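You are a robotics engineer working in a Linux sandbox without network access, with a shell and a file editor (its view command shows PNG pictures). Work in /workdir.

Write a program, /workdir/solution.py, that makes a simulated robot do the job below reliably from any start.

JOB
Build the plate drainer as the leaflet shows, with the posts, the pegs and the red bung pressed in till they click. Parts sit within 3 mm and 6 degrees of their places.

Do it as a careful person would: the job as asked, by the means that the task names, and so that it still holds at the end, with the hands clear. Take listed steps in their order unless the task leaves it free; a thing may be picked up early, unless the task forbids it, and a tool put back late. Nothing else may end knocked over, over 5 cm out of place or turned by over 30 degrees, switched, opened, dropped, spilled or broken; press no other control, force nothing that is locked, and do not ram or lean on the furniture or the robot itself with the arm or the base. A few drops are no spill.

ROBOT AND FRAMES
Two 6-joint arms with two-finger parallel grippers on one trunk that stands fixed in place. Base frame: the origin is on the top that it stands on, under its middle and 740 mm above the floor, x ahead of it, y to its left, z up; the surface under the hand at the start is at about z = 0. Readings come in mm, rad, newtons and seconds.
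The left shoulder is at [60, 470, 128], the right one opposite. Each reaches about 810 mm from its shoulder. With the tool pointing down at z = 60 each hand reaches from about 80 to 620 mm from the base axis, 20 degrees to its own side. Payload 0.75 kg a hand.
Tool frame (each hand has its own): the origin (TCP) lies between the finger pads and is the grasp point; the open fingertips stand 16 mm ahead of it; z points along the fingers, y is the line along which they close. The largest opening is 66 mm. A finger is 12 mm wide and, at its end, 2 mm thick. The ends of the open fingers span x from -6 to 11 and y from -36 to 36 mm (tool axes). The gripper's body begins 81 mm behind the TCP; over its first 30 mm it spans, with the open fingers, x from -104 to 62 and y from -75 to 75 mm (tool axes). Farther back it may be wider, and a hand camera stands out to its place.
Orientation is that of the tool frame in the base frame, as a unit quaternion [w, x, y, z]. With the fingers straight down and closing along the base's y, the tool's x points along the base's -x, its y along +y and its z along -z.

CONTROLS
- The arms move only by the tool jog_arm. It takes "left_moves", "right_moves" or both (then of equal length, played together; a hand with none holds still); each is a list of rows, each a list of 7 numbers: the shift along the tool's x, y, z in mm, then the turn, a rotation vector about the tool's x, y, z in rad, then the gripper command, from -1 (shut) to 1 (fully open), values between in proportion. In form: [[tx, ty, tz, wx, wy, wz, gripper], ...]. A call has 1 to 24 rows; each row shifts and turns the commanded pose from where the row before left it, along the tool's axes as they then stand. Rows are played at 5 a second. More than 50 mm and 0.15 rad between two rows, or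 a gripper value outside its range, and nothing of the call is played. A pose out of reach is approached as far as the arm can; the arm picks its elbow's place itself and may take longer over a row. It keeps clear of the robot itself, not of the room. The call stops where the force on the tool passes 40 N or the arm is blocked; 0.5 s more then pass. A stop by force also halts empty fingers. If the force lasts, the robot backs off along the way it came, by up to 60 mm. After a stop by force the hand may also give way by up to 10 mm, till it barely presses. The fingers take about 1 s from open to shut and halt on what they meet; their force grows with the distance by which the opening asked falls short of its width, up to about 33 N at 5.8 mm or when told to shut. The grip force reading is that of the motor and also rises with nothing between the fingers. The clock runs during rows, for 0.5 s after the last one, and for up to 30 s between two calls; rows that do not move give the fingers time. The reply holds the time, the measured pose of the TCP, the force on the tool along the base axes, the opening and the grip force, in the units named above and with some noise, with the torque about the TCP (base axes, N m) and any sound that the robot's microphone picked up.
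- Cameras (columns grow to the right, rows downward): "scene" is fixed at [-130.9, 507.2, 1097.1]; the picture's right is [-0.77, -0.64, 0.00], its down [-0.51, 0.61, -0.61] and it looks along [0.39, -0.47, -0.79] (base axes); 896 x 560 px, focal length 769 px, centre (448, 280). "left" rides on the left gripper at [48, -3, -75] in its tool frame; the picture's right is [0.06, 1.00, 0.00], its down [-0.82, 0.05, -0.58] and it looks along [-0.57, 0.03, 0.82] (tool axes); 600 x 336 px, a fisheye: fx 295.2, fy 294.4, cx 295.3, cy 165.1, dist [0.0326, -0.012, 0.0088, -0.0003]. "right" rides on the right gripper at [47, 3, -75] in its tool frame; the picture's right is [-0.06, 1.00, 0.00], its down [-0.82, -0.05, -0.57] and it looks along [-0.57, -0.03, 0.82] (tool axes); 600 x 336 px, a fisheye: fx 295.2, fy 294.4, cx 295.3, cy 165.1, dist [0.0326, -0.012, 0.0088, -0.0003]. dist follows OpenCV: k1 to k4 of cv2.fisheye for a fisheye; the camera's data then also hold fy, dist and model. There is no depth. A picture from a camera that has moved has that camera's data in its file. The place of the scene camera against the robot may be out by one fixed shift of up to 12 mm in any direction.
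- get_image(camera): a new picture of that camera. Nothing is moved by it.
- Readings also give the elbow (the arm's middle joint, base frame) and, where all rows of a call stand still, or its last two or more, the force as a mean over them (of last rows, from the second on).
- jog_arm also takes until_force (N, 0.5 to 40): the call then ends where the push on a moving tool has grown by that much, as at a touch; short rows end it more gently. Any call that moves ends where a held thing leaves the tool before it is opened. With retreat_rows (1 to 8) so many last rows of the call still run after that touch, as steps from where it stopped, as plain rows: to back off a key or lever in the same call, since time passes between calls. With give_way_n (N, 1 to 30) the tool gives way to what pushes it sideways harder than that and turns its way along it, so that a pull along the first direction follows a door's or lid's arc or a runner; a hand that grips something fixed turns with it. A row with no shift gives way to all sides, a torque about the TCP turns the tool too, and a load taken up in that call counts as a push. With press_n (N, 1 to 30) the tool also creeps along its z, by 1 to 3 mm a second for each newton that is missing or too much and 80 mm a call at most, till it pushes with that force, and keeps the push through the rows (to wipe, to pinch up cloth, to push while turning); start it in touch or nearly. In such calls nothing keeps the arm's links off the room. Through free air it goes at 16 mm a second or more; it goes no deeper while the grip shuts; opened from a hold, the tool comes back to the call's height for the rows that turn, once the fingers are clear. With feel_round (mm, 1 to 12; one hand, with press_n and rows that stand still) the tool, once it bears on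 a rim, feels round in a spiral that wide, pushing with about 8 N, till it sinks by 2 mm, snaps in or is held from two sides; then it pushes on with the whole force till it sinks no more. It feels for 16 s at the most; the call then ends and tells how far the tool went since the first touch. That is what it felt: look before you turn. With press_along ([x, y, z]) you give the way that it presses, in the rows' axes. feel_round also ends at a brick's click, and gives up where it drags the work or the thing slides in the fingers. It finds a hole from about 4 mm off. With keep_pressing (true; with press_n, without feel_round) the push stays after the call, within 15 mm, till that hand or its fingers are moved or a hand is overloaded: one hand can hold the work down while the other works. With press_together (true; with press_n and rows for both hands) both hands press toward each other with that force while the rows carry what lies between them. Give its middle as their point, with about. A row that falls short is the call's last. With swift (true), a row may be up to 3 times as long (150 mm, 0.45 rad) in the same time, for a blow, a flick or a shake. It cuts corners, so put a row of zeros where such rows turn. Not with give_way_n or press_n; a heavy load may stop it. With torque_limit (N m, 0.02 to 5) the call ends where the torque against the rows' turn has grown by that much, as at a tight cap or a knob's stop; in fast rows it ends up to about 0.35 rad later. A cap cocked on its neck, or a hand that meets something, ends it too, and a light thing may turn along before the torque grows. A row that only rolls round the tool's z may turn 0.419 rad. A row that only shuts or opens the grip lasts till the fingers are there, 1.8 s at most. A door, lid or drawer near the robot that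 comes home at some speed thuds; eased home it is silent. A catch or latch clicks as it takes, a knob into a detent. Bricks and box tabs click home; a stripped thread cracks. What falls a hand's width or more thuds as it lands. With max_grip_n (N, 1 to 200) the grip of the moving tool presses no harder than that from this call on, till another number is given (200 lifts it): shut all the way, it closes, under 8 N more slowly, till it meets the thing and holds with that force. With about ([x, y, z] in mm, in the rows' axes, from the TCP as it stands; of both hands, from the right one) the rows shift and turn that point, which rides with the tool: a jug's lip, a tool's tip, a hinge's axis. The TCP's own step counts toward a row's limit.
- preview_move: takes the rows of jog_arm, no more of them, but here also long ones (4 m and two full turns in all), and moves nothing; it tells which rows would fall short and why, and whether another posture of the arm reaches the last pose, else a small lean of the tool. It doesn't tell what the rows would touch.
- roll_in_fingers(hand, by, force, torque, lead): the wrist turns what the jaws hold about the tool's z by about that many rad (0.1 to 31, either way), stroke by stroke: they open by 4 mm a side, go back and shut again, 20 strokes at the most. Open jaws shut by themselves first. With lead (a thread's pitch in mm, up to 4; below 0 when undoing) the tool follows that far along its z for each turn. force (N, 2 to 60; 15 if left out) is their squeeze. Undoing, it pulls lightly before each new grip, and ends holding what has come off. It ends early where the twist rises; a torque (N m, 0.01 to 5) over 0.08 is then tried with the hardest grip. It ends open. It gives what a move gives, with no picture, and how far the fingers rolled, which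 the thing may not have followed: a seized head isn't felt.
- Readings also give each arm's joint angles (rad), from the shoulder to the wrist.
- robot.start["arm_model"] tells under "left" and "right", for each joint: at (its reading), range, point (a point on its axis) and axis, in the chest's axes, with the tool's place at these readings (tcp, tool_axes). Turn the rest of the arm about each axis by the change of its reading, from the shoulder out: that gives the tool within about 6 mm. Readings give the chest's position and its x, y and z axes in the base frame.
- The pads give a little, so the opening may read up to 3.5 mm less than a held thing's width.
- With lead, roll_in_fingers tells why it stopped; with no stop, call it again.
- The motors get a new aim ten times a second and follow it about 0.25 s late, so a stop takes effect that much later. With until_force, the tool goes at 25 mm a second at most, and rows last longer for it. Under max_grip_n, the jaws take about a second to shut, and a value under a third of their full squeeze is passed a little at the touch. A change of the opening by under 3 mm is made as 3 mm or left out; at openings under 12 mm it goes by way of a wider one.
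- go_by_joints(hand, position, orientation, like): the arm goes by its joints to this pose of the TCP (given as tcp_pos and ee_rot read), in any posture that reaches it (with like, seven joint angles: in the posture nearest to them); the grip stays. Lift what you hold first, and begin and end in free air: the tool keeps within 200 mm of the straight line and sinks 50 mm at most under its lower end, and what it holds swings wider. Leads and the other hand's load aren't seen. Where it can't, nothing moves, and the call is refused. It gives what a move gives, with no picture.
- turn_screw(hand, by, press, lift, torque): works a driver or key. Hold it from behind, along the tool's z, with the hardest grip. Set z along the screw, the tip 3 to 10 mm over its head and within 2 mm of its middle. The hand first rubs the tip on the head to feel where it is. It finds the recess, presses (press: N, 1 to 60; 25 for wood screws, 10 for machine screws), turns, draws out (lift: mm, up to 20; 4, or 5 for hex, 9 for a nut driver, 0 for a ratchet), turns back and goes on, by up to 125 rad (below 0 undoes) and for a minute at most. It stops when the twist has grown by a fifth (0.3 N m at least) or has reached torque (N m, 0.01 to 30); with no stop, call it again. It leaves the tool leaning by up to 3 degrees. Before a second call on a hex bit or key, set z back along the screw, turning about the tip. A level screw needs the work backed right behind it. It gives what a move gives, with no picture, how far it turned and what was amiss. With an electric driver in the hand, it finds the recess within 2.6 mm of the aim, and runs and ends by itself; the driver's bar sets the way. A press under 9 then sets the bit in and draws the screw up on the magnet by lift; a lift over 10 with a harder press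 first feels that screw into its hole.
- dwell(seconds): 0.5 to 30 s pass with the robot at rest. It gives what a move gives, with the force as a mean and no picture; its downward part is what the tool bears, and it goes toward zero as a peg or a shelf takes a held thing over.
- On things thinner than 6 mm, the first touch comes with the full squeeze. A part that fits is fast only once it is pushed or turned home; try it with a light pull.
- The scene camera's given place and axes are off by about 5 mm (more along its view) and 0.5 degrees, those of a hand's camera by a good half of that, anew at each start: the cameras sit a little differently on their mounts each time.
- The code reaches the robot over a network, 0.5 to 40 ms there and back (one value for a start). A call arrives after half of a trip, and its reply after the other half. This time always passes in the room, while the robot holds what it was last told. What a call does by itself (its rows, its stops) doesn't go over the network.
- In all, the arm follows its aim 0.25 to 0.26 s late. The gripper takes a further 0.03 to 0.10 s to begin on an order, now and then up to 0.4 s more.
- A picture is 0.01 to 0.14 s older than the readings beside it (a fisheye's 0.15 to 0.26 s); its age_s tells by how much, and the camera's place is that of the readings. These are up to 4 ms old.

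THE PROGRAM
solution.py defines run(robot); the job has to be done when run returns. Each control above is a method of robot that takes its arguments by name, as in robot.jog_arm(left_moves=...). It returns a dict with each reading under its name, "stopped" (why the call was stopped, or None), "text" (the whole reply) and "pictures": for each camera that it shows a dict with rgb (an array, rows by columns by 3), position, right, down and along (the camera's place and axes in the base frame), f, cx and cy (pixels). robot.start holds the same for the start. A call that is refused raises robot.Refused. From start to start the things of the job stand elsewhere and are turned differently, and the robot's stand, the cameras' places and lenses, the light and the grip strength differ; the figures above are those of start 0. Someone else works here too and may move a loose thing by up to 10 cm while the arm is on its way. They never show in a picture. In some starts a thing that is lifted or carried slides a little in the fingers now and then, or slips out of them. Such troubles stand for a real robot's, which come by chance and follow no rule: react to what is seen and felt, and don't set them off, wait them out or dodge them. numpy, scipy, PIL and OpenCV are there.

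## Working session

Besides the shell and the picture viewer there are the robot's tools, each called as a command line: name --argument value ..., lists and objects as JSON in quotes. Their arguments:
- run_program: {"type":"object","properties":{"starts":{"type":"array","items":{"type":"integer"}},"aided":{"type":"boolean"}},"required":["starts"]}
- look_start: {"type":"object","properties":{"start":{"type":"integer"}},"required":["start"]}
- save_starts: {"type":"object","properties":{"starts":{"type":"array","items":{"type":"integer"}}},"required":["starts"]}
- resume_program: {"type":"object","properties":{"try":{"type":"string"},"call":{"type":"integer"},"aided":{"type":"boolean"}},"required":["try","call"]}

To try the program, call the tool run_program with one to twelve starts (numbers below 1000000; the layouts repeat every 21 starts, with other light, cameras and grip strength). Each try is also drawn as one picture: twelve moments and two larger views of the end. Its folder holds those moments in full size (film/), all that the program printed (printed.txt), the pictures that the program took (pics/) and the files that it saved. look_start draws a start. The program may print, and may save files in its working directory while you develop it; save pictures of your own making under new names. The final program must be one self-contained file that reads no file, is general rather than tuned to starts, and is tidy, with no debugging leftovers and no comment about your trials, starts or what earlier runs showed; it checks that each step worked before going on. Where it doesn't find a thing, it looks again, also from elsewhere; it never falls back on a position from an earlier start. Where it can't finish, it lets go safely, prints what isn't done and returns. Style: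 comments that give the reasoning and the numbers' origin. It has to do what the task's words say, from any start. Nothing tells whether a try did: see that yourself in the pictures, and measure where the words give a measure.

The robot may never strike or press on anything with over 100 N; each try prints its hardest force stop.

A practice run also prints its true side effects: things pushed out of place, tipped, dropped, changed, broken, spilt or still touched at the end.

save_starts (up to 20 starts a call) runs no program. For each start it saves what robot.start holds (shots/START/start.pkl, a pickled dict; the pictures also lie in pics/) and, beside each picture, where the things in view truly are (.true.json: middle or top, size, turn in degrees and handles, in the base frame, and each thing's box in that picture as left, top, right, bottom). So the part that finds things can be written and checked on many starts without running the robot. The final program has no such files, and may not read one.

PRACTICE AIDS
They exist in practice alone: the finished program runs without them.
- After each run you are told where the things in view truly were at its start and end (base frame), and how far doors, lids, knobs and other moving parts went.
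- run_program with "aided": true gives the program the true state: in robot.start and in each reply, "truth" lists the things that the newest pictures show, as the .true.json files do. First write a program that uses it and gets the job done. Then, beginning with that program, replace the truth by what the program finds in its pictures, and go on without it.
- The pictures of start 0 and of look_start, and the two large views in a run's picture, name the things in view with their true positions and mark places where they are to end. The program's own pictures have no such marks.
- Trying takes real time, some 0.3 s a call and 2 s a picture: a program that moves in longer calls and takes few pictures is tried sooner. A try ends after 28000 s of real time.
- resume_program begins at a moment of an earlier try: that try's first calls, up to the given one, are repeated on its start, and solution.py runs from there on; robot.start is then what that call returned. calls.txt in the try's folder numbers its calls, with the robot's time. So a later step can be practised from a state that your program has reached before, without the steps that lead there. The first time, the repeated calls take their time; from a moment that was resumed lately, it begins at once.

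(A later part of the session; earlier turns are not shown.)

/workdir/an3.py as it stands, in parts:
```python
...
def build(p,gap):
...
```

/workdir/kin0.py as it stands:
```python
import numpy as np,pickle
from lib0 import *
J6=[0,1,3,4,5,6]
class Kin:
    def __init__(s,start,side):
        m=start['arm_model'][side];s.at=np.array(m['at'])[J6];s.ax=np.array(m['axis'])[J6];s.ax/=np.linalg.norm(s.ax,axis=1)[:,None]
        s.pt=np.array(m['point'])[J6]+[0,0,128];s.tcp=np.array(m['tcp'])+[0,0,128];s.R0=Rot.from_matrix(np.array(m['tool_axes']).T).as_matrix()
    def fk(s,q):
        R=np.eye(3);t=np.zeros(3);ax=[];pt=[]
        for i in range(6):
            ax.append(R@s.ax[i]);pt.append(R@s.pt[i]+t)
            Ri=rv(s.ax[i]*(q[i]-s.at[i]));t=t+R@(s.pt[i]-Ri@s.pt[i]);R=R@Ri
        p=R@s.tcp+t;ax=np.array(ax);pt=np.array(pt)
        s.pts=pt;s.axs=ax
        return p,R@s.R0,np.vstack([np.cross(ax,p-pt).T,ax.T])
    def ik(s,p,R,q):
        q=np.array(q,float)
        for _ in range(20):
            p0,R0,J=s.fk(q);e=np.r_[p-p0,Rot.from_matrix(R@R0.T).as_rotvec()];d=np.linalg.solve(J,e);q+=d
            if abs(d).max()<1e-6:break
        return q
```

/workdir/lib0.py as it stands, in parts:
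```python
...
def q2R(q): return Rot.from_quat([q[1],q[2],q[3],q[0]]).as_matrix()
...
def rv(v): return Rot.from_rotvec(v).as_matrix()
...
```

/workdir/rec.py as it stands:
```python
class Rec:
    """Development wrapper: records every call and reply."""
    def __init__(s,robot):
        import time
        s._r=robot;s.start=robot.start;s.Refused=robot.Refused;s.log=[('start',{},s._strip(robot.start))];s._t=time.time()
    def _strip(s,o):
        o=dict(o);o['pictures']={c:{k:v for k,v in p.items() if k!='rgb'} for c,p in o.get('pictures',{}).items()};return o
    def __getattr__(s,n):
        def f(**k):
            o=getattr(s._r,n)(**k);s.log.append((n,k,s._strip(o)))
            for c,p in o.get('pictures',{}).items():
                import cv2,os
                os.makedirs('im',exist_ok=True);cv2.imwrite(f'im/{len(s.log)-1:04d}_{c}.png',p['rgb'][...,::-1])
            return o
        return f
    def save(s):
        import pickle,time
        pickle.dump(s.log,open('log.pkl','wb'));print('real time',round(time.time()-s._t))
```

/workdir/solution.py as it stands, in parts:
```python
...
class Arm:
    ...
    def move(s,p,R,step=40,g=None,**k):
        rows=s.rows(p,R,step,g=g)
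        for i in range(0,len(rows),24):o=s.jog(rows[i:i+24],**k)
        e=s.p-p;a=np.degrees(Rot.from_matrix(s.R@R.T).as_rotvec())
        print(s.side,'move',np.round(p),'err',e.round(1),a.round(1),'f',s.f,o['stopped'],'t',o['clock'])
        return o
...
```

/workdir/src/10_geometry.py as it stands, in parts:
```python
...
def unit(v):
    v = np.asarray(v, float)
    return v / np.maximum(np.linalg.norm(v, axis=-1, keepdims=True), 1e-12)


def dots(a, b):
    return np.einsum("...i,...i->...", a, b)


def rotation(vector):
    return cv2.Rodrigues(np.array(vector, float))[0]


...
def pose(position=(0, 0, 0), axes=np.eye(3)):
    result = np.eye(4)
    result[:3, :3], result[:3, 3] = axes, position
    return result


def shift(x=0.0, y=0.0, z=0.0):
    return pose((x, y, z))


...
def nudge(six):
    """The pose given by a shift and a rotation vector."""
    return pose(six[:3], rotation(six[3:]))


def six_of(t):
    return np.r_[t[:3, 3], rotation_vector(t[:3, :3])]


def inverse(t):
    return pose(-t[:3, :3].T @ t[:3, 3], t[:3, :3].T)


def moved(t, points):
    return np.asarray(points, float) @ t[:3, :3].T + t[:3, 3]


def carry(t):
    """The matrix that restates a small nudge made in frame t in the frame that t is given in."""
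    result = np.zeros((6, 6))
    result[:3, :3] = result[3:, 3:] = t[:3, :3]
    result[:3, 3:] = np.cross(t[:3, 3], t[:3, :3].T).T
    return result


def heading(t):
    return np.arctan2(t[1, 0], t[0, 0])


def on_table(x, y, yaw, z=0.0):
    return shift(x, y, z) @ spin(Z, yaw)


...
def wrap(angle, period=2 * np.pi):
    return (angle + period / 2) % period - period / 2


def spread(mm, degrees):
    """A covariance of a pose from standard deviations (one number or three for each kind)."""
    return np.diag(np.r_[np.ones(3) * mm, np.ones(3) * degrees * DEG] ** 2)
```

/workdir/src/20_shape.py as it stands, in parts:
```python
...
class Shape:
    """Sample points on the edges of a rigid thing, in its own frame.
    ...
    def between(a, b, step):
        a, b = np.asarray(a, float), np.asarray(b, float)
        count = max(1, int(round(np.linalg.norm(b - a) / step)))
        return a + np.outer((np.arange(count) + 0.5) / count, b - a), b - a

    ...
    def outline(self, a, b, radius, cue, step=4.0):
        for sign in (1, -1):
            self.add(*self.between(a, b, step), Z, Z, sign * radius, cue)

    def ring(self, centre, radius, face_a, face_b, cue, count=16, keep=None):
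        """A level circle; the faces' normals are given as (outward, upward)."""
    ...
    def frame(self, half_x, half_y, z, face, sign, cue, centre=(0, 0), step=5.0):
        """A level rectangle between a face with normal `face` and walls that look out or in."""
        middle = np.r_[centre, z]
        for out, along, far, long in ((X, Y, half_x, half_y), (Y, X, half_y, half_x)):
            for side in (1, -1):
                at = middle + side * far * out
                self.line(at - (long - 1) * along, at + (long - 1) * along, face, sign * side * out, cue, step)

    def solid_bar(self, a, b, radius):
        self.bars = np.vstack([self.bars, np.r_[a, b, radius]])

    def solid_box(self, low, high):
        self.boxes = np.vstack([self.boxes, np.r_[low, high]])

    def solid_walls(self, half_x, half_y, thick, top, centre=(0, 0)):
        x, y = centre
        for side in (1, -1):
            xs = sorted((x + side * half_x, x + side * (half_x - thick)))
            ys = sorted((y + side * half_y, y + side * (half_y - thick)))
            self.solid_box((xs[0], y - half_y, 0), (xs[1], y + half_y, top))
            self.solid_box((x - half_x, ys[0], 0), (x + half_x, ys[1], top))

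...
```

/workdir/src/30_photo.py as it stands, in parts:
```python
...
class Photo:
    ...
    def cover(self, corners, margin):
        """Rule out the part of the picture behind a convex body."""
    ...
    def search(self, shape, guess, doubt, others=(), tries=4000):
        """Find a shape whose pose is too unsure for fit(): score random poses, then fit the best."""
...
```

```bash
cd /workdir; cat > an1.py <<'E'
from kin0 import *
np.set_printoptions(suppress=True,linewidth=200,precision=1)
log=pickle.load(open('runs/005_start0/log.pkl','rb'));K=Kin(log[0][2],'right')
pc=None;qp=None;D=[]
for i,(n,k,o) in enumerate(log):
    if n=='go_by_joints' and k['hand']=='right':pc=np.array(k['position'],float);Rc=q2R(k['orientation'])
    elif n=='jog_arm' and 'right_moves' in k:
        for r in k['right_moves']:pc=pc+Rc@r[:3];Rc=Rc@rv(r[3:6])
    else:continue
    q=np.array(o['right_joint angles'])[J6]
    pm=np.array(o['right_tcp_pos']);Rm=q2R(o['right_ee_rot']);qm=K.ik(pm,Rm,q);qc=K.ik(pc,Rc,q);p,R,J=K.fk(qm)
    J=J.copy();J[:3]/=1000
    D.append((i,qm,qc-qm,J,np.r_[o['right_contact_force'],o['right_ft_torque']],qm-qp if qp is not None else 0*qm,Rc.T@(pm-pc)));qp=qm
for d in D[1:53:2]:
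    i,qm,e,J,F,mv,_=d;print(i,np.sign(mv),e*1000,F[:3],F[3:]*10,(J[:3].T@F[:3])*10,(J[3:].T@F[3:])*10)
E
python3 an1.py
```

```text
4 [ 1.  1. -1. -1.  1. -1.] [  2.5  -6.4 -11.3  -9.4   0.9  -0.5] [-3.4 -8.5 -2. ] [2.8 0.2 0.9] [-8.6  6.4 26.7  3.  17.1  0. ] [ 0.9 -2.5 -2.5  1.1 -2.7  0.1]
7 [-1. -1.  1.  1. -1.  1.] [ -1.4 -23.9   1.7  -3.9  -4.7   8.2] [4.4 5.9 2.6] [-2.1  1.  -0.6] [  3.3  -5.3 -26.7  -1.9 -15.4  -0. ] [-0.6  2.3  2.3 -0.3  2.4 -0.1]
10 [-1.  1.  1.  1. -1. -1.] [ -3.6  -1.3 -18.4   4.    6.1   0.8] [-7.1 -2.  -1.3] [-0.4 -2.1 -0.9] [ 7.3  5.2 25.7 -2.2 14.7  0. ] [-0.9 -1.9 -1.9 -0.7 -2.2 -0.1]
13 [ 1.  1. -1. -1.  1. -1.] [ -1.   -6.7 -12.5  -1.3   1.4  -8.2] [-8.  -5.6 -1.9] [ 2.2 -1.2  0. ] [-1.8 10.  32.9  1.3 19.5 -0. ] [ 0.  -2.3 -2.3  1.  -2.3  0.3]
16 [ 1.  1. -1.  1.  1.  1.] [  0.7  -7.6 -13.9   7.1   2.4   5. ] [-8.3 -7.1 -2.5] [ 0.7 -2.1 -0.1] [ 3.7 13.6 34.2 -1.4 21.3 -0. ] [-0.1 -2.  -2.  -0.8 -2.1 -0.2]
19 [-1. -1.  1.  1. -1. -1.] [ -2.8 -17.6   1.3  11.4  -7.5 -11.2] [5.9 4.2 1.6] [-1.1  0.6  0.5] [  1.4  -5.5 -27.3   2.9 -13.3   0. ] [ 0.5  1.   1.  -0.9  1.  -0.6]
22 [-1. -1. -1.  1.  1.  1.] [ -6.8 -16.3 -17.    4.6   9.3  -3.5] [ 0.8  0.6 -4.9] [-0.1 -1.8 -0.3] [ 0.7 16.7 14.9 -1.8  1.1  0. ] [-0.3 -1.7 -1.7 -0.5 -1.8 -0.4]
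25 [ 1.  1. -1.  1. -1. -1.] [  3.5  -2.5 -16.6   2.2   6.2  -6.7] [-7.6 -3.8 -1.2] [ 0.4 -1.9 -0.8] [ 7.2  5.6 29.  -2.9 16.7 -0. ] [-0.8 -1.9 -1.9 -0.2 -2.1 -0.1]
28 [ 1. -1. -1. -1.  1.  1.] [  3.8 -18.4 -15.  -14.6  10.4   3.3] [-0.4 -1.  -4. ] [1.7 0.1 0.4] [-1.5 14.6 15.3  2.8  2.7 -0. ] [ 0.4 -1.4 -1.4  0.9 -1.5  0.3]
31 [-1.  1. -1.  1.  1.  1.] [  0.7  -5.6 -16.3   1.9   6.2   7.1] [-8.5 -7.3 -2.2] [ 0.8 -1.3  0.3] [-0.7  7.8 31.3  1.2 22.1 -0. ] [ 0.3 -1.5 -1.5 -0.3 -1.5 -0.1]
34 [-1. -1.  1.  1. -1.  1.] [  3.8 -21.7   2.8  -0.4  -9.6   7.5] [ 6.3  5.4 -0.1] [-1.   0.5  0.6] [ -3.2  -0.5 -25.8   1.  -14.2  -0. ] [ 0.6  1.   1.  -0.7  1.1 -0.6]
37 [-1.  1. -1.  1.  1. -1.] [ -0.1  -1.1 -21.7  -1.9  12.3  -8.2] [-6.5 -0.3 -1.3] [ 0.7 -0.9 -0.5] [ 8.4  1.8 19.8 -2.  12.7 -0. ] [-0.5 -1.  -1.   0.7 -1.  -0.1]
40 [ 1. -1. -1. -1. -1. -1.] [  4.3 -24.1  -1.3  -7.2  -5.   -3.1] [9.5 4.5 3.3] [-0.1  2.3  0.1] [ -1.2  -7.1 -35.8   0.7 -21.9   0. ] [0.1 2.1 2.1 0.9 2.1 0.2]
43 [ 1. -1.  1. -1. -1.  1.] [  7.7 -12.   -6.6  -8.8  10.   11.2] [4.6 4.5 0.1] [ 0.9  0.3 -0.1] [ -0.4   1.1 -18.4  -2.1 -11.9  -0. ] [-0.1 -0.5 -0.5  0.8 -0.5  0.4]
46 [ 1. -1.  1. -1. -1.  1.] [  2.  -18.7  -1.2  -6.9  -1.3  -0.4] [3.9 5.7 0.3] [-1.3  0.9 -1.5] [  4.4  -0.5 -21.6  -3.  -11.8  -0. ] [-1.5  1.6  1.6  0.7  2.   0.6]
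49 [-1.  1. -1.  1.  1. -1.] [ -1.6   1.2 -21.1   2.6   8.1  -4.2] [-5.9 -4.1 -3.2] [-0.1 -1.   0. ] [-0.8  8.5 29.1  0.6 15.4  0. ] [ 0.  -0.8 -0.8 -0.6 -0.8 -0.1]
52 [-1.  1. -1.  1.  1. -1.] [ -0.1  -1.2 -19.3   2.1   5.    2.4] [-7.  -3.5 -1.6] [ 0.3 -2.2 -0.3] [ 5.   3.1 25.  -0.6 15.9 -0. ] [-0.3 -2.1 -2.1 -0.7 -2.1 -0.3]
55 [-1. -1.  1.  1.  1.  1.] [ -1.9 -21.3  -6.1   5.2   2.8   4.1] [8.1 3.4 1.4] [-1.5  1.6  0.5] [ -7.7  -0.9 -26.6   0.7 -17.7   0. ] [ 0.5  2.1  2.1 -0.7  2.1  0.1]
58 [ 1.  1.  1. -1. -1.  1.] [ 3.3 -0.5 -8.7 -6.5 13.2 -0. ] [0.2 0.5 2.8] [1.8 0.8 0.8] [  0.6 -10.6 -10.6  -3.1  -1.1   0. ] [ 0.8 -1.4 -1.4  0.9 -1.9  0.5]
61 [-1.  1. -1.  1.  1. -1.] [ -0.1   1.5 -25.8   1.1  16.1   6.1] [-7.7 -4.3  0.2] [ 0.  -1.3 -0.5] [ 6.3  0.2 25.3 -4.  17.  -0. ] [-0.5 -1.2 -1.2 -0.3 -1.4 -0.2]
64 [ 1.  1. -1. -1.  1.  1.] [  0.5   1.  -29.6  -7.1  16.4   6.5] [-7.4 -7.8 -2.4] [1.5 0.  0.2] [ 0.2 12.3 30.8  1.2 19.6  0. ] [ 0.2 -1.1 -1.1  1.  -1.1 -0.4]
67 [-1. -1.  1.  1. -1. -1.] [ -1.8 -23.3  -2.    9.6  -0.1  -3.8] [ 8.9  3.4 -1.5] [-0.7  1.3  1.2] [-12.3   4.3 -24.6   1.8 -18.    0. ] [ 1.2  1.5  1.5 -0.6  1.8 -0.4]
70 [ 1. -1.  1. -1. -1.  1.] [  5.6 -19.9   0.7 -11.5   1.4   6.2] [ 6.6  4.4 -0.3] [0.5 0.  0. ] [  0.2   1.5 -22.4  -2.9 -13.6   0. ] [ 0.  -0.3 -0.3  0.3 -0.4  0.2]
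73 [ 1.  1. -1. -1.  1.  1.] [  0.1  -5.3 -21.    0.5   8.9  -0.2] [-3.6 -8.8 -2.9] [ 1.  -1.4  1.2] [-12.7   8.   28.3   1.6  18.2   0. ] [ 1.2 -1.5 -1.5 -0.9 -1.9 -0.3]
76 [-1. -1.  1.  1. -1. -1.] [ -3.8 -23.1  -4.8   5.8   2.5  -8.2] [6.5 5.5 1.9] [-1.6  0.6 -0.3] [ -1.7  -5.3 -29.3  -3.2 -16.9   0. ] [-0.3  1.6  1.6 -0.5  1.6 -0.2]
79 [ 1.  1. -1. -1.  1.  1.] [  2.3  -1.9 -24.4   0.3  11.2   5.2] [ -4.6 -11.   -2.5] [ 1.2 -1.2  1.1] [-12.2  10.   31.3   1.1  22.3   0. ] [ 1.1 -1.6 -1.6 -0.6 -1.9 -0.3]
```

```bash
cd /workdir; cat > an1.py <<'E'
from kin0 import *
np.set_printoptions(suppress=True,linewidth=200,precision=1)
log=pickle.load(open('runs/005_start0/log.pkl','rb'));K=Kin(log[0][2],'right')
pc=None;qp=None;D=[];RES=[]
for i,(n,k,o) in enumerate(log):
    if n=='go_by_joints' and k['hand']=='right':pc=np.array(k['position'],float);Rc=q2R(k['orientation'])
    elif n=='jog_arm' and 'right_moves' in k:
        for r in k['right_moves']:pc=pc+Rc@r[:3];Rc=Rc@rv(r[3:6])
    else:continue
    q=np.array(o['right_joint angles'])[J6];p,R,J=K.fk(q)
    pm=np.array(o['right_tcp_pos']);Rm=q2R(o['right_ee_rot']);e=np.r_[pm-p,Rot.from_matrix(Rm@R.T).as_rotvec()];RES.append(e)
    W=np.diag(1/np.array([.12,.12,.12,8e-4,8e-4,8e-4])**2);qm=q+np.linalg.solve(J.T@W@J+np.eye(6)/5e-4**2,J.T@W@e)
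    qc=K.ik(pc,Rc,q)
    D.append((i,qm,qc-qm,qm-qp if qp is not None else 0*qm,qc));qp=qm
print(np.mean(RES,0)*[1,1,1,1e3,1e3,1e3],np.std(RES,0)*[1,1,1,1e3,1e3,1e3])
for a,b in zip(D[53:],D[54:]):
    i,qm,e,mv,qc=b
    if i<135:print(i,'dc',(qc-a[4])*1000,'dm',mv*1000,'e',e*1000)
E
python3 an1.py
```

```text
[-0.1 -0.  -0.  -0.2 -0.1  0.1] [0.3 0.2 0.3 1.1 1.1 1. ]
83 dc [  0.3  -9.7   0.9   1.9  10.1 -13. ] dm [  0.5  -0.2   1.4   8.3  17.3 -12.6] e [  2.4 -31.8  -2.5   3.6   0.   -6. ]
84 dc [ 5.2  6.1 -9.8  0.6  3.   5.5] dm [ 3.4 -0.  -2.7  1.1  5.5 -0.1] e [  4.2 -25.6  -9.6   3.   -2.4  -0.4]
85 dc [ 5.2  6.2 -9.9  0.6  3.1  5.5] dm [ 6.6 -1.3 -9.1  0.3  0.9  5.6] e [  2.7 -18.2 -10.3   3.3  -0.2  -0.5]
87 dc [  5.1   6.2 -10.    0.6   3.2   5.4] dm [  3.    0.1 -12.7   0.6   4.1   4.6] e [  4.9 -12.   -7.7   3.3  -1.1   0.3]
88 dc [  5.1   6.3 -10.2   0.6   3.2   5.4] dm [ 5.7  1.9 -8.5  1.   3.1  5.3] e [ 4.3 -7.5 -9.4  2.9 -1.   0.4]
90 dc [  5.    6.4 -10.3   0.6   3.3   5.4] dm [ 6.   6.6 -7.4  0.7  1.5  5.3] e [  3.4  -7.8 -12.3   2.8   0.9   0.5]
91 dc [  5.    6.5 -10.5   0.6   3.4   5.4] dm [  6.1   6.4 -12.3   0.1   4.4   6.2] e [  2.2  -7.7 -10.5   3.3  -0.1  -0.3]
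93 dc [-5.  -6.5 10.5 -0.6 -3.4 -5.4] dm [ 0.   0.7 -1.1 -0.   0.3  0. ] e [ -2.8 -14.9   1.1   2.8  -3.8  -5.7]
94 dc [-5.  -6.4 10.3 -0.6 -3.3 -5.4] dm [-4.6  0.2  6.2 -0.1 -0.8 -4.9] e [ -3.2 -21.4   5.2   2.3  -6.3  -6.3]
96 dc [-5.1 -6.3 10.2 -0.6 -3.2 -5.4] dm [-5.7  0.  16.   0.1 -8.2 -7.7] e [ -2.6 -27.7  -0.6   1.6  -1.4  -3.9]
97 dc [-5.1 -6.2 10.  -0.6 -3.2 -5.4] dm [-6.5 -1.2  9.   0.  -4.  -6.3] e [ -1.3 -32.8   0.4   1.   -0.5  -3.1]
99 dc [-5.2 -6.2  9.9 -0.6 -3.1 -5.5] dm [-3.8 -5.5  8.3  0.1 -1.2 -4.7] e [ -2.7 -33.5   2.    0.3  -2.4  -3.8]
100 dc [-5.2 -6.1  9.8 -0.6 -3.  -5.5] dm [-5.2 -6.9  9.5  0.  -2.  -7.2] e [ -2.6 -32.7   2.3  -0.3  -3.5  -2.1]
102 dc [-0.8 -1.1 -8.5 -0.2  9.5  0.4] dm [-1.1 -1.2 -0.4  0.2  2.2 -0.2] e [ -2.3 -32.5  -5.8  -0.7   3.9  -1.5]
103 dc [-0.8 -1.  -8.6 -0.2  9.6  0.4] dm [-0.2 -2.8 -2.1 -0.6  9.6  0.2] e [ -2.9 -30.7 -12.3  -0.3   3.8  -1.4]
105 dc [-0.8 -0.9 -8.7 -0.2  9.6  0.4] dm [-2.3  0.  -4.9 -0.3  7.2  0.1] e [ -1.3 -31.6 -16.2  -0.2   6.2  -1.1]
106 dc [-0.8 -0.8 -8.9 -0.2  9.6  0.4] dm [-0.  -3.  -7.8  0.2 10.2 -0.3] e [ -2.1 -29.3 -17.2  -0.6   5.6  -0.5]
108 dc [-0.8 -0.7 -9.  -0.2  9.7  0.4] dm [ -0.   -0.7 -10.1  -0.2   8.7   0.4] e [ -2.8 -29.3 -16.1  -0.6   6.7  -0.4]
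109 dc [-0.8 -0.6 -9.1 -0.2  9.7  0.4] dm [ -0.1  -0.6 -10.2   0.2  12.3  -0.2] e [ -3.4 -29.3 -15.1  -0.9   4.1   0.2]
111 dc [ 0.8  0.6  9.1  0.2 -9.7 -0.4] dm [ 0.1 -1.3  0.2 -0.2 -3.2  0. ] e [ -2.8 -27.4  -6.1  -0.5  -2.4  -0.2]
112 dc [ 0.8  0.7  9.   0.2 -9.7 -0.4] dm [ -0.4  -0.2   3.3   0.3 -10.8   0.2] e [ -1.6 -26.5  -0.5  -0.7  -1.2  -0.8]
114 dc [ 0.8  0.8  8.9  0.2 -9.6 -0.4] dm [ 0.1  0.2  9.1  0.2 -9.9  0.3] e [ -0.9 -26.   -0.8  -0.7  -1.   -1.4]
115 dc [ 0.8  0.9  8.7  0.2 -9.6 -0.4] dm [-0.4 -0.2  8.6 -0.2 -7.5 -0.4] e [  0.2 -24.9  -0.6  -0.3  -3.1  -1.4]
117 dc [ 0.8  1.   8.6  0.2 -9.6 -0.4] dm [  0.6  -0.5  10.2  -0.6 -11.7  -0.1] e [  0.3 -23.4  -2.2   0.5  -1.   -1.7]
118 dc [ 0.8  1.1  8.5  0.2 -9.5 -0.4] dm [ 0.1 -0.5  8.6  0.3 -8.9  0.3] e [  1.  -21.9  -2.3   0.5  -1.7  -2.4]
120 dc [-0. -0.  0.  0. -0. 15.] dm [-0.1 -0.2  0.1  0.5 -0.2  3.9] e [  1.  -21.7  -2.5  -0.   -1.5   8.7]
121 dc [-0. -0.  0.  0. -0. 15.] dm [ 0.  -0.   0.3 -2.2 -1.5 20.1] e [  1.  -21.7  -2.7   2.2  -0.    3.5]
123 dc [-0. -0.  0.  0. -0. 15.] dm [-0.1 -0.2 -0.2  2.  -0.4 12.6] e [  1.1 -21.6  -2.5   0.2   0.4   5.9]
124 dc [-0. -0.  0.  0. -0. 15.] dm [-0.  -0.   0.1  1.7 -0.8 11.9] e [  1.1 -21.5  -2.7  -1.4   1.2   9. ]
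126 dc [-0. -0.  0.  0. -0. 15.] dm [-0.1 -0.5  1.  -1.7  0.6 21.4] e [  1.1 -21.   -3.7   0.3   0.6   2.6]
127 dc [-0. -0.  0.  0. -0. 15.] dm [-0.  -0.9  0.8  2.  -1.2 11.9] e [  1.2 -20.2  -4.5  -1.7   1.8   5.8]
129 dc [  0.   0.  -0.  -0.   0. -15.] dm [ 0.   0.1 -0.   0.1  0.4 -5.3] e [  1.2 -20.3  -4.5  -1.9   1.5  -4. ]
130 dc [  0.   0.  -0.  -0.   0. -15.] dm [  0.   -0.2  -0.   -0.4  -0.1 -15.4] e [  1.1 -20.1  -4.4  -1.5   1.5  -3.6]
132 dc [  0.   0.  -0.  -0.   0. -15.] dm [  0.1  -0.2  -0.1  -0.    0.  -12.6] e [  1.  -19.9  -4.4  -1.5   1.6  -6. ]
133 dc [  0.   0.  -0.  -0.   0. -15.] dm [  0.   -0.1   0.1   0.1   0.  -18.8] e [  1.  -19.8  -4.5  -1.6   1.5  -2.3]
```

```bash
cd /workdir; cat > src/40_parts.py <<'E'
# ---------------------------------------------------------------------------------------------
# The kit. Dimensions were measured on close-up pictures. Each part's origin is the middle of
# its foot. The base's x runs from the drain to the caddy, its y toward the pegs.
# ---------------------------------------------------------------------------------------------

FLOOR = 6.0                                                     # the base's inner floor
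HOOP_XS = [-96.0 + 26 * i for i in range(6)]
LEG = 45.0                                                      # half the span of a hoop's legs
PEG_SOCKETS = [(70.0, 48.0), (108.0, 48.0)]
CORNERS = [(-134.0, 84.0), (-134.0, -84.0), (134.0, 84.0), (134.0, -84.0)]
DRAIN = (-128.0, 0.0)
FENCE = (90.0, -32.0)


def base_shape():
    s = Shape()
    s.frame(150, 100, 19.7, Z, 1, BLUISH, step=7)
    s.frame(147.1, 97.1, 19.7, Z, -1, BRIGHT, step=7)
    s.frame(150, 100, 0, -Z, 1, BLUISH, step=9)
    s.solid_walls(150, 100, 3, 20)
    s.solid_box((-150, -100, 0), (150, 100, FLOOR))
    s.frame(32.8, 39.8, 21.7, Z, 1, BRIGHT, FENCE)
    s.frame(30.1, 37.1, 21.7, Z, -1, BRIGHT, FENCE)
    s.solid_walls(33, 40, 3, 22, FENCE)
    for x in HOOP_XS[:5]:
        for side in (1, -1):
            s.line((x + 13 + side * 1.15, -55, 11), (x + 13 + side * 1.15, 55, 11), Z, side * X, BRIGHT, 12)
    # Sockets: place, height, outer radius, bore's radius. Each bore has a chamfer 1.1 mm deep.
    sockets = ([(x, y, 32, 7.4, 2.8) for x in HOOP_XS for y in (LEG, -LEG)] + [(*DRAIN, 16, 11.5, 7.1)]
               + [(*p, 26, 8.4, 4.1) for p in PEG_SOCKETS] + [(*p, 28, 10.5, 6.0) for p in CORNERS])
    for x, y, top, outer, bore in sockets:
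        s.ring((x, y, top), outer, (0, 1), (1, 0), BRIGHT)
        s.ring((x, y, top - 1.1), bore, (-1, 1), (-1, 0), BRIGHT, 12)
        s.outline((x, y, FLOOR + 1), (x, y, top - 2), outer, ANY, 6)
        s.solid_bar((x, y, 0), (x, y, top - 1.6), outer)
    return s


BASE = base_shape()


E
cat > src/50_hand.py <<'E'
# ---------------------------------------------------------------------------------------------
# The gripper, in the tool's frame. A finger's points are given from the plane of its pad.
# ---------------------------------------------------------------------------------------------

OPEN = 66.0
PAD_X, TIP_Z = 3.5, 16.0        # the middle of the fingertips' ends
# Two convex bodies that together cover a finger as its camera sees it: blade and knuckle.
FINGER_BODIES = [
    np.array([(8.5, 0, 16), (-1, 0, 16), (8.8, 2.5, 16), (21, 32, -47), (-28, 7.5, -57), (-22, 45, -57), (15, 8, -57)]),
    np.array([(x, y, z) for y in (6, 26) for x, z in ((29, -52), (26, -46), (18, -46), (24, -62), (10, -70))])]


def finger_outline(gap):
    """The three edges of each fingertip that stand out dark against the room."""
    s, to_camera = Shape(), np.array([0.5, 0, -0.9])
    for side in (1, -1):
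        mirror, pad = np.array([1, side, 1]), side * gap / 2 * Y
        for a, b, inward in (((8.8, 3.1, 14.9), (14.9, 18, -16.9), -Z), ((7.8, -0.1, 15.9), (-0.7, -0.1, 15.9), Y),
                             ((-0.7, -0.1, 15.9), (-20.7, 5.5, -36.9), Y)):
            s.add(*s.between(a * mirror + pad, b * mirror + pad, 1.5), to_camera, -to_camera - inward * mirror, 0, DARK)
    return s


def hand_balls(gap):
    """Balls (x, y, z, radius) that fill the gripper, for keeping it off things."""
    balls = []
    for z in (14.5, 12, 9, 5, 0, -7, -16, -27, -40, -54):
        back = TIP_Z - z
        inner, outer = 0.1 * max(back - 10, 0), 2.5 + 0.42 * back
        radius, half = (outer - inner) / 2, 4.5 + 0.34 * back
        for x in np.linspace(radius - half, half - radius, max(2, int(half / radius) + 1)):
            balls += [(x + PAD_X - 0.03 * back, side * (gap / 2 + inner + radius), z, radius) for side in (1, -1)]
    balls += [(x, y, -94, 15) for x in (-12, 12) for y in range(-60, 61, 15)]           # the fingers' slide
    balls += [(0, 0, z, 34) for z in (-115, -145, -175, -200)]                           # motor and wrist
    balls += [(50, 0, -80, 15), (34, 0, -95, 15)]                                        # camera
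    balls += [(-50, 0, -140, 22), (-82, 0, -116, 28), (-90, 0, -140, 30)]                # bracket
    return np.array(balls)


E
cat > src/55_arm.py <<'E'
# ---------------------------------------------------------------------------------------------
# An arm: its kinematics, the errors of these, and moves that allow for the joints' friction.
# ---------------------------------------------------------------------------------------------

class Trouble(Exception):
    """A step did not work out; the caller may try it another way."""


class Chain:
    """The arm as robot.start describes it: six revolute joints."""

    JOINTS = [0, 1, 3, 4, 5, 6]     # the third entry of the readings is no joint

    def __init__(self, start, side):
        model, chest = start["arm_model"][side], pose(start["chest position"])
        self.home, self.limits = np.array(model["at"])[self.JOINTS], np.array(model["range"])[self.JOINTS]
        self.axes = unit(np.array(model["axis"])[self.JOINTS])
        self.points = moved(chest, np.array(model["point"])[self.JOINTS])
        self.tool = chest @ pose(model["tcp"], Rotation.from_matrix(np.transpose(model["tool_axes"])).as_matrix())

    def forward(self, angles):
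        """The tool's pose, and each joint's axis and a point on it."""
        turned, shifted, axes, points = np.eye(3), np.zeros(3), np.zeros((6, 3)), np.zeros((6, 3))
        for i in range(6):
            axes[i], points[i] = turned @ self.axes[i], turned @ self.points[i] + shifted
            turned = turned @ rotation(self.axes[i] * (angles[i] - self.home[i]))
            shifted = points[i] - turned @ self.points[i]
        return pose(shifted, turned) @ self.tool, axes, points

    def slopes(self, angles):
        """The tool's pose and its Jacobian (base axes)."""
        tool, axes, points = self.forward(angles)
        return tool, np.vstack([np.cross(axes, tool[:3, 3] - points).T, axes.T])


def pose_error(goal, now):
    return np.r_[goal[:3, 3] - now[:3, 3], cv2.Rodrigues(goal[:3, :3] @ now[:3, :3].T)[0].ravel()]


def blend(a, b, share):
    error = pose_error(b, a) * share
    return pose(a[:3, 3] + error[:3], rotation(error[3:]) @ a[:3, :3])


class Arm:
    # What the readings don't know, as standard deviations: where the arm's foot stands, the
    # joints' zeros, the gripper's seat on the wrist, and the sag of shoulder, elbow and wrist.
    ERRORS = np.r_[[5] * 3, [0.6 * DEG] * 3, np.array([3, 3, 3, 4, 4, 4]) * DEG, [0.7] * 3, [0.4 * DEG] * 3,
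                   [0.5 * DEG] * 3]
    # How far a joint's command must lead it before it moves (rad), from small reversing steps.
    SLACK = np.array([2.5, 11.5, 6.0, 2.5, 3.0, 4.5]) * 1e-3
    # With a straighter elbow, friction alone reads as 40 N and stops the move.
    STRAIGHTEST = 0.5

    def __init__(self, robot, side):
        self.robot, self.side, self.chain = robot, side, Chain(robot.start, side)
        self.errors = np.zeros(len(self.ERRORS))
        self.opening, self.sounds = OPEN, ""
        self.slack, self.way = self.SLACK.copy(), np.zeros(6)
        self.read(robot.start)
        self.restart_command()
        picture = robot.start["pictures"][side]
        self.mount = inverse(self.chain.tool) @ camera_pose(picture)

    def read(self, reply):
        """Take in a reply. The joint angles are rounded, so the finer TCP position refines them."""
        angles = np.array(reply[self.side + "_joint angles"])[Chain.JOINTS]
        tool, slopes = self.chain.slopes(angles)
        w, x, y, z = reply[self.side + "_ee_rot"]
        error = pose_error(pose(reply[self.side + "_tcp_pos"], Rotation.from_quat([x, y, z, w]).as_matrix()), tool)
        weighed = slopes.T / np.array([0.12] * 3 + [1e-3] * 3) ** 2
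        self.angles = angles + np.linalg.solve(weighed @ slopes + np.eye(6) / 6e-4 ** 2, weighed @ error)
        self.gap, self.force = reply[self.side + "_finger_gap"], np.array(reply[self.side + "_contact_force"])

    def restart_command(self):
        self.command, self.lead = self.angles.copy(), np.zeros(6)
        self.way[:] = 0

    def true_pose(self, angles, errors=None):
        errors = self.errors if errors is None else errors
        tool, axes, points = self.chain.forward(angles)
        # Sag grows with how far the hand stands out from a joint, here in units of 400 mm.
        levers = dots(np.cross(tool[:3, 3] - 100 * tool[:3, 2] - points, -Z), axes) / 400
        bent = angles + errors[6:12]
        bent[[1, 2, 4]] += errors[18:] * levers[[1, 2, 4]]
        foot = shift(*self.chain.points[0])
        return foot @ nudge(errors[:6]) @ inverse(foot) @ self.chain.forward(bent)[0] @ nudge(errors[12:18])

    @property
    def tool(self):
        return self.true_pose(self.angles)

    def posture(self, goal):
        """Joint angles for a tool pose, elbow up and wrist unflipped, by the nominal geometry."""
        shoulder, elbow, wrist = self.chain.points[[1, 2, 4]]
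        upper, fore = np.linalg.norm(elbow - shoulder), np.linalg.norm(wrist - elbow)
        out = goal[:3, 3] - goal[:3, 2] * np.linalg.norm(self.chain.tool[:3, 3] - wrist) - shoulder
        far = np.linalg.norm(out)
        if not 150 < far < upper + fore - 2:
            return None

        def arm_angles(v):
            d = np.linalg.norm(v)
            rise = np.arcsin(v[2] / d) + np.arccos((upper ** 2 + d ** 2 - fore ** 2) / (2 * upper * d))
            bend = np.arccos((d ** 2 - upper ** 2 - fore ** 2) / (2 * upper * fore))
            return np.array([np.arctan2(v[1], v[0]) * self.chain.axes[0, 2], -rise, bend])

        angles = self.chain.home.copy()
        angles[:3] += arm_angles(out) - arm_angles(wrist - shoulder)
        angles[3:5] = 0, self.chain.home[4]
        _, axes, points = self.chain.forward(angles)
        forearm = unit(points[4] - points[2])
        under = np.cross(axes[4], forearm)
        level = self.chain.home[4] - np.arccos(unit(wrist - elbow) @ self.chain.tool[:3, 2])
        angles[3] = np.arctan2(np.cross(under, goal[:3, 2]) @ axes[3], under @ goal[:3, 2])
        angles[4] = level + np.arccos(np.clip(forearm @ goal[:3, 2], -1, 1))
        tool, axes, _ = self.chain.forward(angles)
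        angles[5] = wrap(angles[5] + np.arctan2(np.cross(tool[:3, 0], goal[:3, 0]) @ axes[5], tool[:3, 0] @ goal[:3, 0]))
        return angles

    def solve(self, goal, seed=None):
        """Joint readings at which the tool truly stands at a pose, or None if it is out of reach."""
        angles = self.posture(goal) if seed is None else seed.copy()
        if angles is None:
            return None
        for _ in range(12):
            error = pose_error(goal, self.true_pose(angles))
            if abs(error[:3]).max() < 0.03 and abs(error[3:]).max() < 2e-4:
                return angles
            step = np.linalg.lstsq(self.chain.slopes(angles + self.errors[6:12])[1], error, rcond=None)[0]
            angles += step / max(1, abs(step).max() / 0.4)
        return None

    def ease(self, angles):
        """How far (rad) a posture is from the joints' ends, a straight elbow and a straight wrist."""
        if angles is None:
            return -1.0
        ends = np.minimum(angles - self.chain.limits[:, 0], self.chain.limits[:, 1] - angles).min()
        return min(ends - 0.1, angles[2] - self.STRAIGHTEST, angles[4] - 0.25)

    def play(self, commands, **options):
        """Send joint commands as rows of jog_arm, one row each."""
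        grip = float(np.clip(2 * self.opening / OPEN - 1, -1, 1))
        for first in range(0, len(commands), 24):
            rows, here = [], self.chain.forward(self.command)[0]
            for command in commands[first:first + 24]:
                there = self.chain.forward(command)[0]
                rows.append([*six_of(inverse(here) @ there).tolist(), grip])
                here, self.command = there, command.copy()
            reply = self.robot.jog_arm(**{self.side + "_moves": rows}, **options)
            self.read(reply)
            self.sounds += reply["text"]
            if reply["stopped"]:
                self.restart_command()
                raise Trouble(f"the {self.side} arm {reply['stopped']}")

    def follow(self, path, speed=200.0):
        """Run through joint postures. Each command leads by the slack in the way its joint goes."""
        before, way_before, commands = self.angles.copy(), self.way.copy(), []
        here, command, way = self.angles.copy(), self.command.copy(), np.zeros(6)
        for posture in path:
            going = abs(posture - here) > 6e-4
            way[going], here[going] = np.sign(posture - here)[going], posture[going]
            goal = np.where(going, posture + self.lead + way * self.slack, command)
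            step = six_of(inverse(self.chain.forward(command)[0]) @ self.chain.forward(goal)[0])
            # jog_arm allows 50 mm and 0.15 rad a row, five rows a second.
            count = int(np.ceil(max(np.linalg.norm(step[:3]) / min(46, speed / 5 + 15), np.linalg.norm(step[3:]) / 0.14, 0.1)))
            commands += [command + (goal - command) * (i + 1) / count for i in range(count)]
            command = goal
        self.play(commands + [command])
        self.learn_friction(before, way_before, way)

    def learn_friction(self, before, way_before, way):
        """Update the middle of each joint's dead band from where the joint came to rest."""
        lag, went = self.command - self.angles, self.angles - before
        surprise = lag - self.lead - way * self.slack
        slid = (way != 0) & (abs(went) > 1.5e-3)
        # A short step back measures the width of the band; a long one mostly the change in sag.
        back = slid & (way == -way_before) & (abs(went).max() < 0.08)
        self.slack[back] = np.clip(self.slack + 0.15 * way * surprise, 0.6 * self.SLACK, 1.5 * self.SLACK)[back]
        stuck = (way != 0) & ~slid
        self.lead[slid] = (lag - way * self.slack)[slid]
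        self.lead[stuck] += (way * np.maximum(way * surprise, 0))[stuck]
        self.way[slid] = way[slid]

    def line(self, goals, speed=200.0, start=None):
        """The postures along straight lines through tool poses, a row's time apart."""
        angles = self.angles if start is None else start
        here, path = self.true_pose(angles), []
        for goal in goals:
            error = pose_error(goal, here)
            count = int(np.ceil(max(np.linalg.norm(error[:3]) / (speed / 5), np.linalg.norm(error[3:]) / 0.12, 0.1)))
            for i in range(count):
                angles = self.solve(blend(here, goal, (i + 1) / count), angles)
                if self.ease(angles) < -0.09:
                    raise Trouble(f"a way is out of the {self.side} arm's reach")
                path.append(angles)
            here = goal
        return path

    def go(self, *goals, speed=200.0):
        self.follow(self.line(goals, speed), speed)

    def settle(self, goal, within, points=((0, 0, 0),), tries=6):
        """Creep up on a pose till the given points of the tool's frame are near their places."""
        for attempt in range(tries + 1):
            miss = moved(self.tool, points) - moved(goal, points)
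            worst = np.linalg.norm(miss * (1, 1, 0.5), axis=1).max()
            if worst < within or attempt == tries:
                return worst
            self.go(goal)

    def open_to(self, opening, **options):
        self.opening = opening
        self.play([self.command] * 2, **options)

    def photograph(self):
        photo = Photo(self.robot.get_image(camera=self.side)["pictures"][self.side])
        photo.arm, photo.angles = self, self.angles.copy()
        for body in FINGER_BODIES:
            for side in (1, -1):
                photo.cover(moved(inverse(self.mount), (body + self.gap / 2 * Y) * (1, side, 1)), 3)
        return photo

    def find_fingers(self, picture):
        """The camera sits some millimetres off its given place: measure that on the fingertips."""
        fit = Photo(picture).search(finger_outline(self.gap), inverse(self.mount), spread(2.5, 0.4), tries=1500)
        if fit.support > 0.6:
            self.mount = inverse(fit.place)
        return fit.support > 0.6


def camera_pose(picture):
    axes = np.transpose([picture["right"], picture["down"], picture["along"]])
    return pose(picture["position"], Rotation.from_matrix(axes).as_matrix())


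def pointing(yaw=0.0, pitch=0.0, roll=0.0):
    """Tool axes, from degrees. At zero the fingers point down and the camera looks ahead (+x);
    pitch swings the fingers ahead, roll to the left, and yaw then turns it all to the left."""
    return rotation(Z * yaw * DEG) @ rotation(-Y * pitch * DEG) @ rotation(X * roll * DEG) @ np.diag([-1.0, 1, -1])


E
cat > src/60_chart.py <<'E'
# ---------------------------------------------------------------------------------------------
# The chart: one Kalman filter for the errors of both arms and the places of things on the table.
# ---------------------------------------------------------------------------------------------

class Chart:
    # What the model of an arm leaves unexplained in one picture, taken at the wrist.
    ARM_NOISE = spread(0.3, 0.08)

    def __init__(self, arms):
        self.arms, self.slots = arms, {}
        self.state, self.covariance = np.zeros(0), np.zeros((0, 0))
        for arm in arms:
            self.enter(arm, arm.errors, arm.ERRORS)

    def enter(self, key, values, deviations):
        """Start, or start again, the estimate for an arm or a thing."""
        if key not in self.slots:
            self.slots[key] = np.arange(len(values)) + len(self.state)
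            self.state = np.pad(self.state, (0, len(values)))
            self.covariance = np.pad(self.covariance, (0, len(values)))
        slot = self.slots[key]
        self.state[slot] = values
        self.covariance[slot, :] = self.covariance[:, slot] = 0
        self.covariance[slot, slot] = np.square(deviations)

    def put(self, thing, place, mm, degrees):
        self.enter(thing, [*place[:2, 3], heading(place)], [mm, mm, degrees * DEG])

    def loosen(self, thing, mm, degrees):
        """The thing may have been nudged by about this much."""
        slot = self.slots[thing]
        self.covariance[slot, slot] += np.square([mm, mm, degrees * DEG])

    def place(self, thing):
        return on_table(*self.state[self.slots[thing]])

    def camera(self, photo):
        return photo.arm.true_pose(photo.angles) @ photo.arm.mount

    def expect(self, photo, thing, state):
        """A thing's pose in the camera's frame, its slopes by the state, and the arm's own noise."""
        arm, slots = photo.arm, (self.slots[photo.arm], self.slots[thing])

        def view(x):
            return inverse(arm.true_pose(photo.angles, x[slots[0]]) @ arm.mount) @ on_table(*x[slots[1]])

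        place, slopes = view(state), np.zeros((6, len(state)))
        for i in np.concatenate(slots):
            slopes[:, i] = six_of(inverse(place) @ view(state + 1e-5 * (np.arange(len(state)) == i))) / 1e-5
        wrist = carry(inverse(place) @ inverse(arm.mount) @ shift(0, 0, -100))
        return place, slopes, wrist @ self.ARM_NOISE @ wrist.T

    def guess(self, photo, thing):
        """Where a thing should show in a picture, and the covariance of that."""
        place, slopes, noise = self.expect(photo, thing, self.state)
        return place, slopes @ self.covariance @ slopes.T + noise

    def absorb(self, photo, thing, fit):
        """Update the chart by a fit. Returns False, changing nothing, if the two can't be squared."""
        # However many edge points there are, the shapes themselves are good to about 0.1 mm only.
        error = np.linalg.inv(fit.information + np.linalg.inv(spread(300, 200))) + spread(0.1, 0.03)
        state = self.state
        for _ in range(3):
            place, slopes, noise = self.expect(photo, thing, state)
            news = six_of(inverse(place) @ fit.place) + slopes @ (state - self.state)
            trust = np.linalg.inv(slopes @ self.covariance @ slopes.T + noise + error)
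            gain = self.covariance @ slopes.T @ trust
            state, last = self.state + gain @ news, state
            if abs(slopes @ (state - last))[:3].max() < 1.5:
                break
        if news @ trust @ news > 60:
            return False
        self.state, self.covariance = state, self.covariance - gain @ slopes @ self.covariance
        self.covariance = (self.covariance + self.covariance.T) / 2
        for arm in self.arms:
            arm.errors = self.state[self.slots[arm]]
        return True

    def rework(self, sightings):
        """Go through the first sightings again, now that the errors are known well enough to be
        treated as linear."""
        for arm in self.arms:
            self.enter(arm, arm.errors, arm.ERRORS)
        for thing in {thing for _, thing, _ in sightings}:
            self.put(thing, self.place(thing), 30, 10)
        for sighting in sightings:
            self.absorb(*sighting)


E
cat > build.sh <<'E'
#!/bin/bash
# usage: build.sh [experiment file]; without it the final program is built
cd /workdir
if [ -n "$1" ]; then cat src/*.py rec.py "$@" > solution.py; else cat src/*.py > solution.py; fi
python3 -m py_compile solution.py
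E
chmod +x build.sh
cat > t1.py <<'E'
from dv import *
class R:start=pickle.load(open('shots/0/start.pkl','rb'))
rng=np.random.default_rng(0)
for s in('left','right'):
    a=Arm(R,s);print(a.find_fingers(R.start['pictures'][s]),a.posture(a.chain.tool)-a.chain.home)
    for k in range(4):
        g=pose([300,rng.uniform(-100,100),100],pointing(*rng.uniform(-40,40,3)));q=a.posture(g)
        if q is not None:
            t=time.time();q2=a.solve(g);print(q,pose_error(g,a.chain.forward(q)[0]),a.ease(q2),time.time()-t)
E
python3 t1.py
```

```text
True [ 0. -0.  0. -0. -0.  0.]
[0.77 0.65 1.28 0.87 1.49 0.47] [ 0.08 -0.07 -0.01 -0.    0.    0.  ] 0.46949737470105113 0.0013120174407958984
[ 1.09  0.7   0.97 -0.11  1.8   1.68] [ 0.06 -0.13 -0.05 -0.    0.    0.  ] 0.2996877651698874 0.0012257099151611328
[ 1.29  0.33  1.79 -0.99  0.67  2.43] [-0.06 -0.14  0.01 -0.    0.   -0.  ] 0.4147701695994763 0.001199960708618164
[ 0.87  0.2   1.85  0.56  0.76 -0.2 ] [ 0.08 -0.03  0.02  0.    0.   -0.  ] 0.5100727760134816 0.0011970996856689453
True [ 0. -0.  0. -0. -0. -0.]
[ 1.11  0.24  1.73 -0.29  1.    1.75] [-0.05  0.16 -0.01  0.    0.    0.  ] 0.7499640516940713 0.0012810230255126953
[ 1.27  0.35  1.83 -1.31  0.44  2.27] [-0.09  0.08 -0.06  0.    0.    0.  ] 0.18540572858530596 0.0012412071228027344
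[ 1.24  0.81  0.77 -0.3   1.56  1.05] [-0.05  0.09 -0.04  0.    0.    0.  ] 0.2717676319487129 0.0011942386627197266
```

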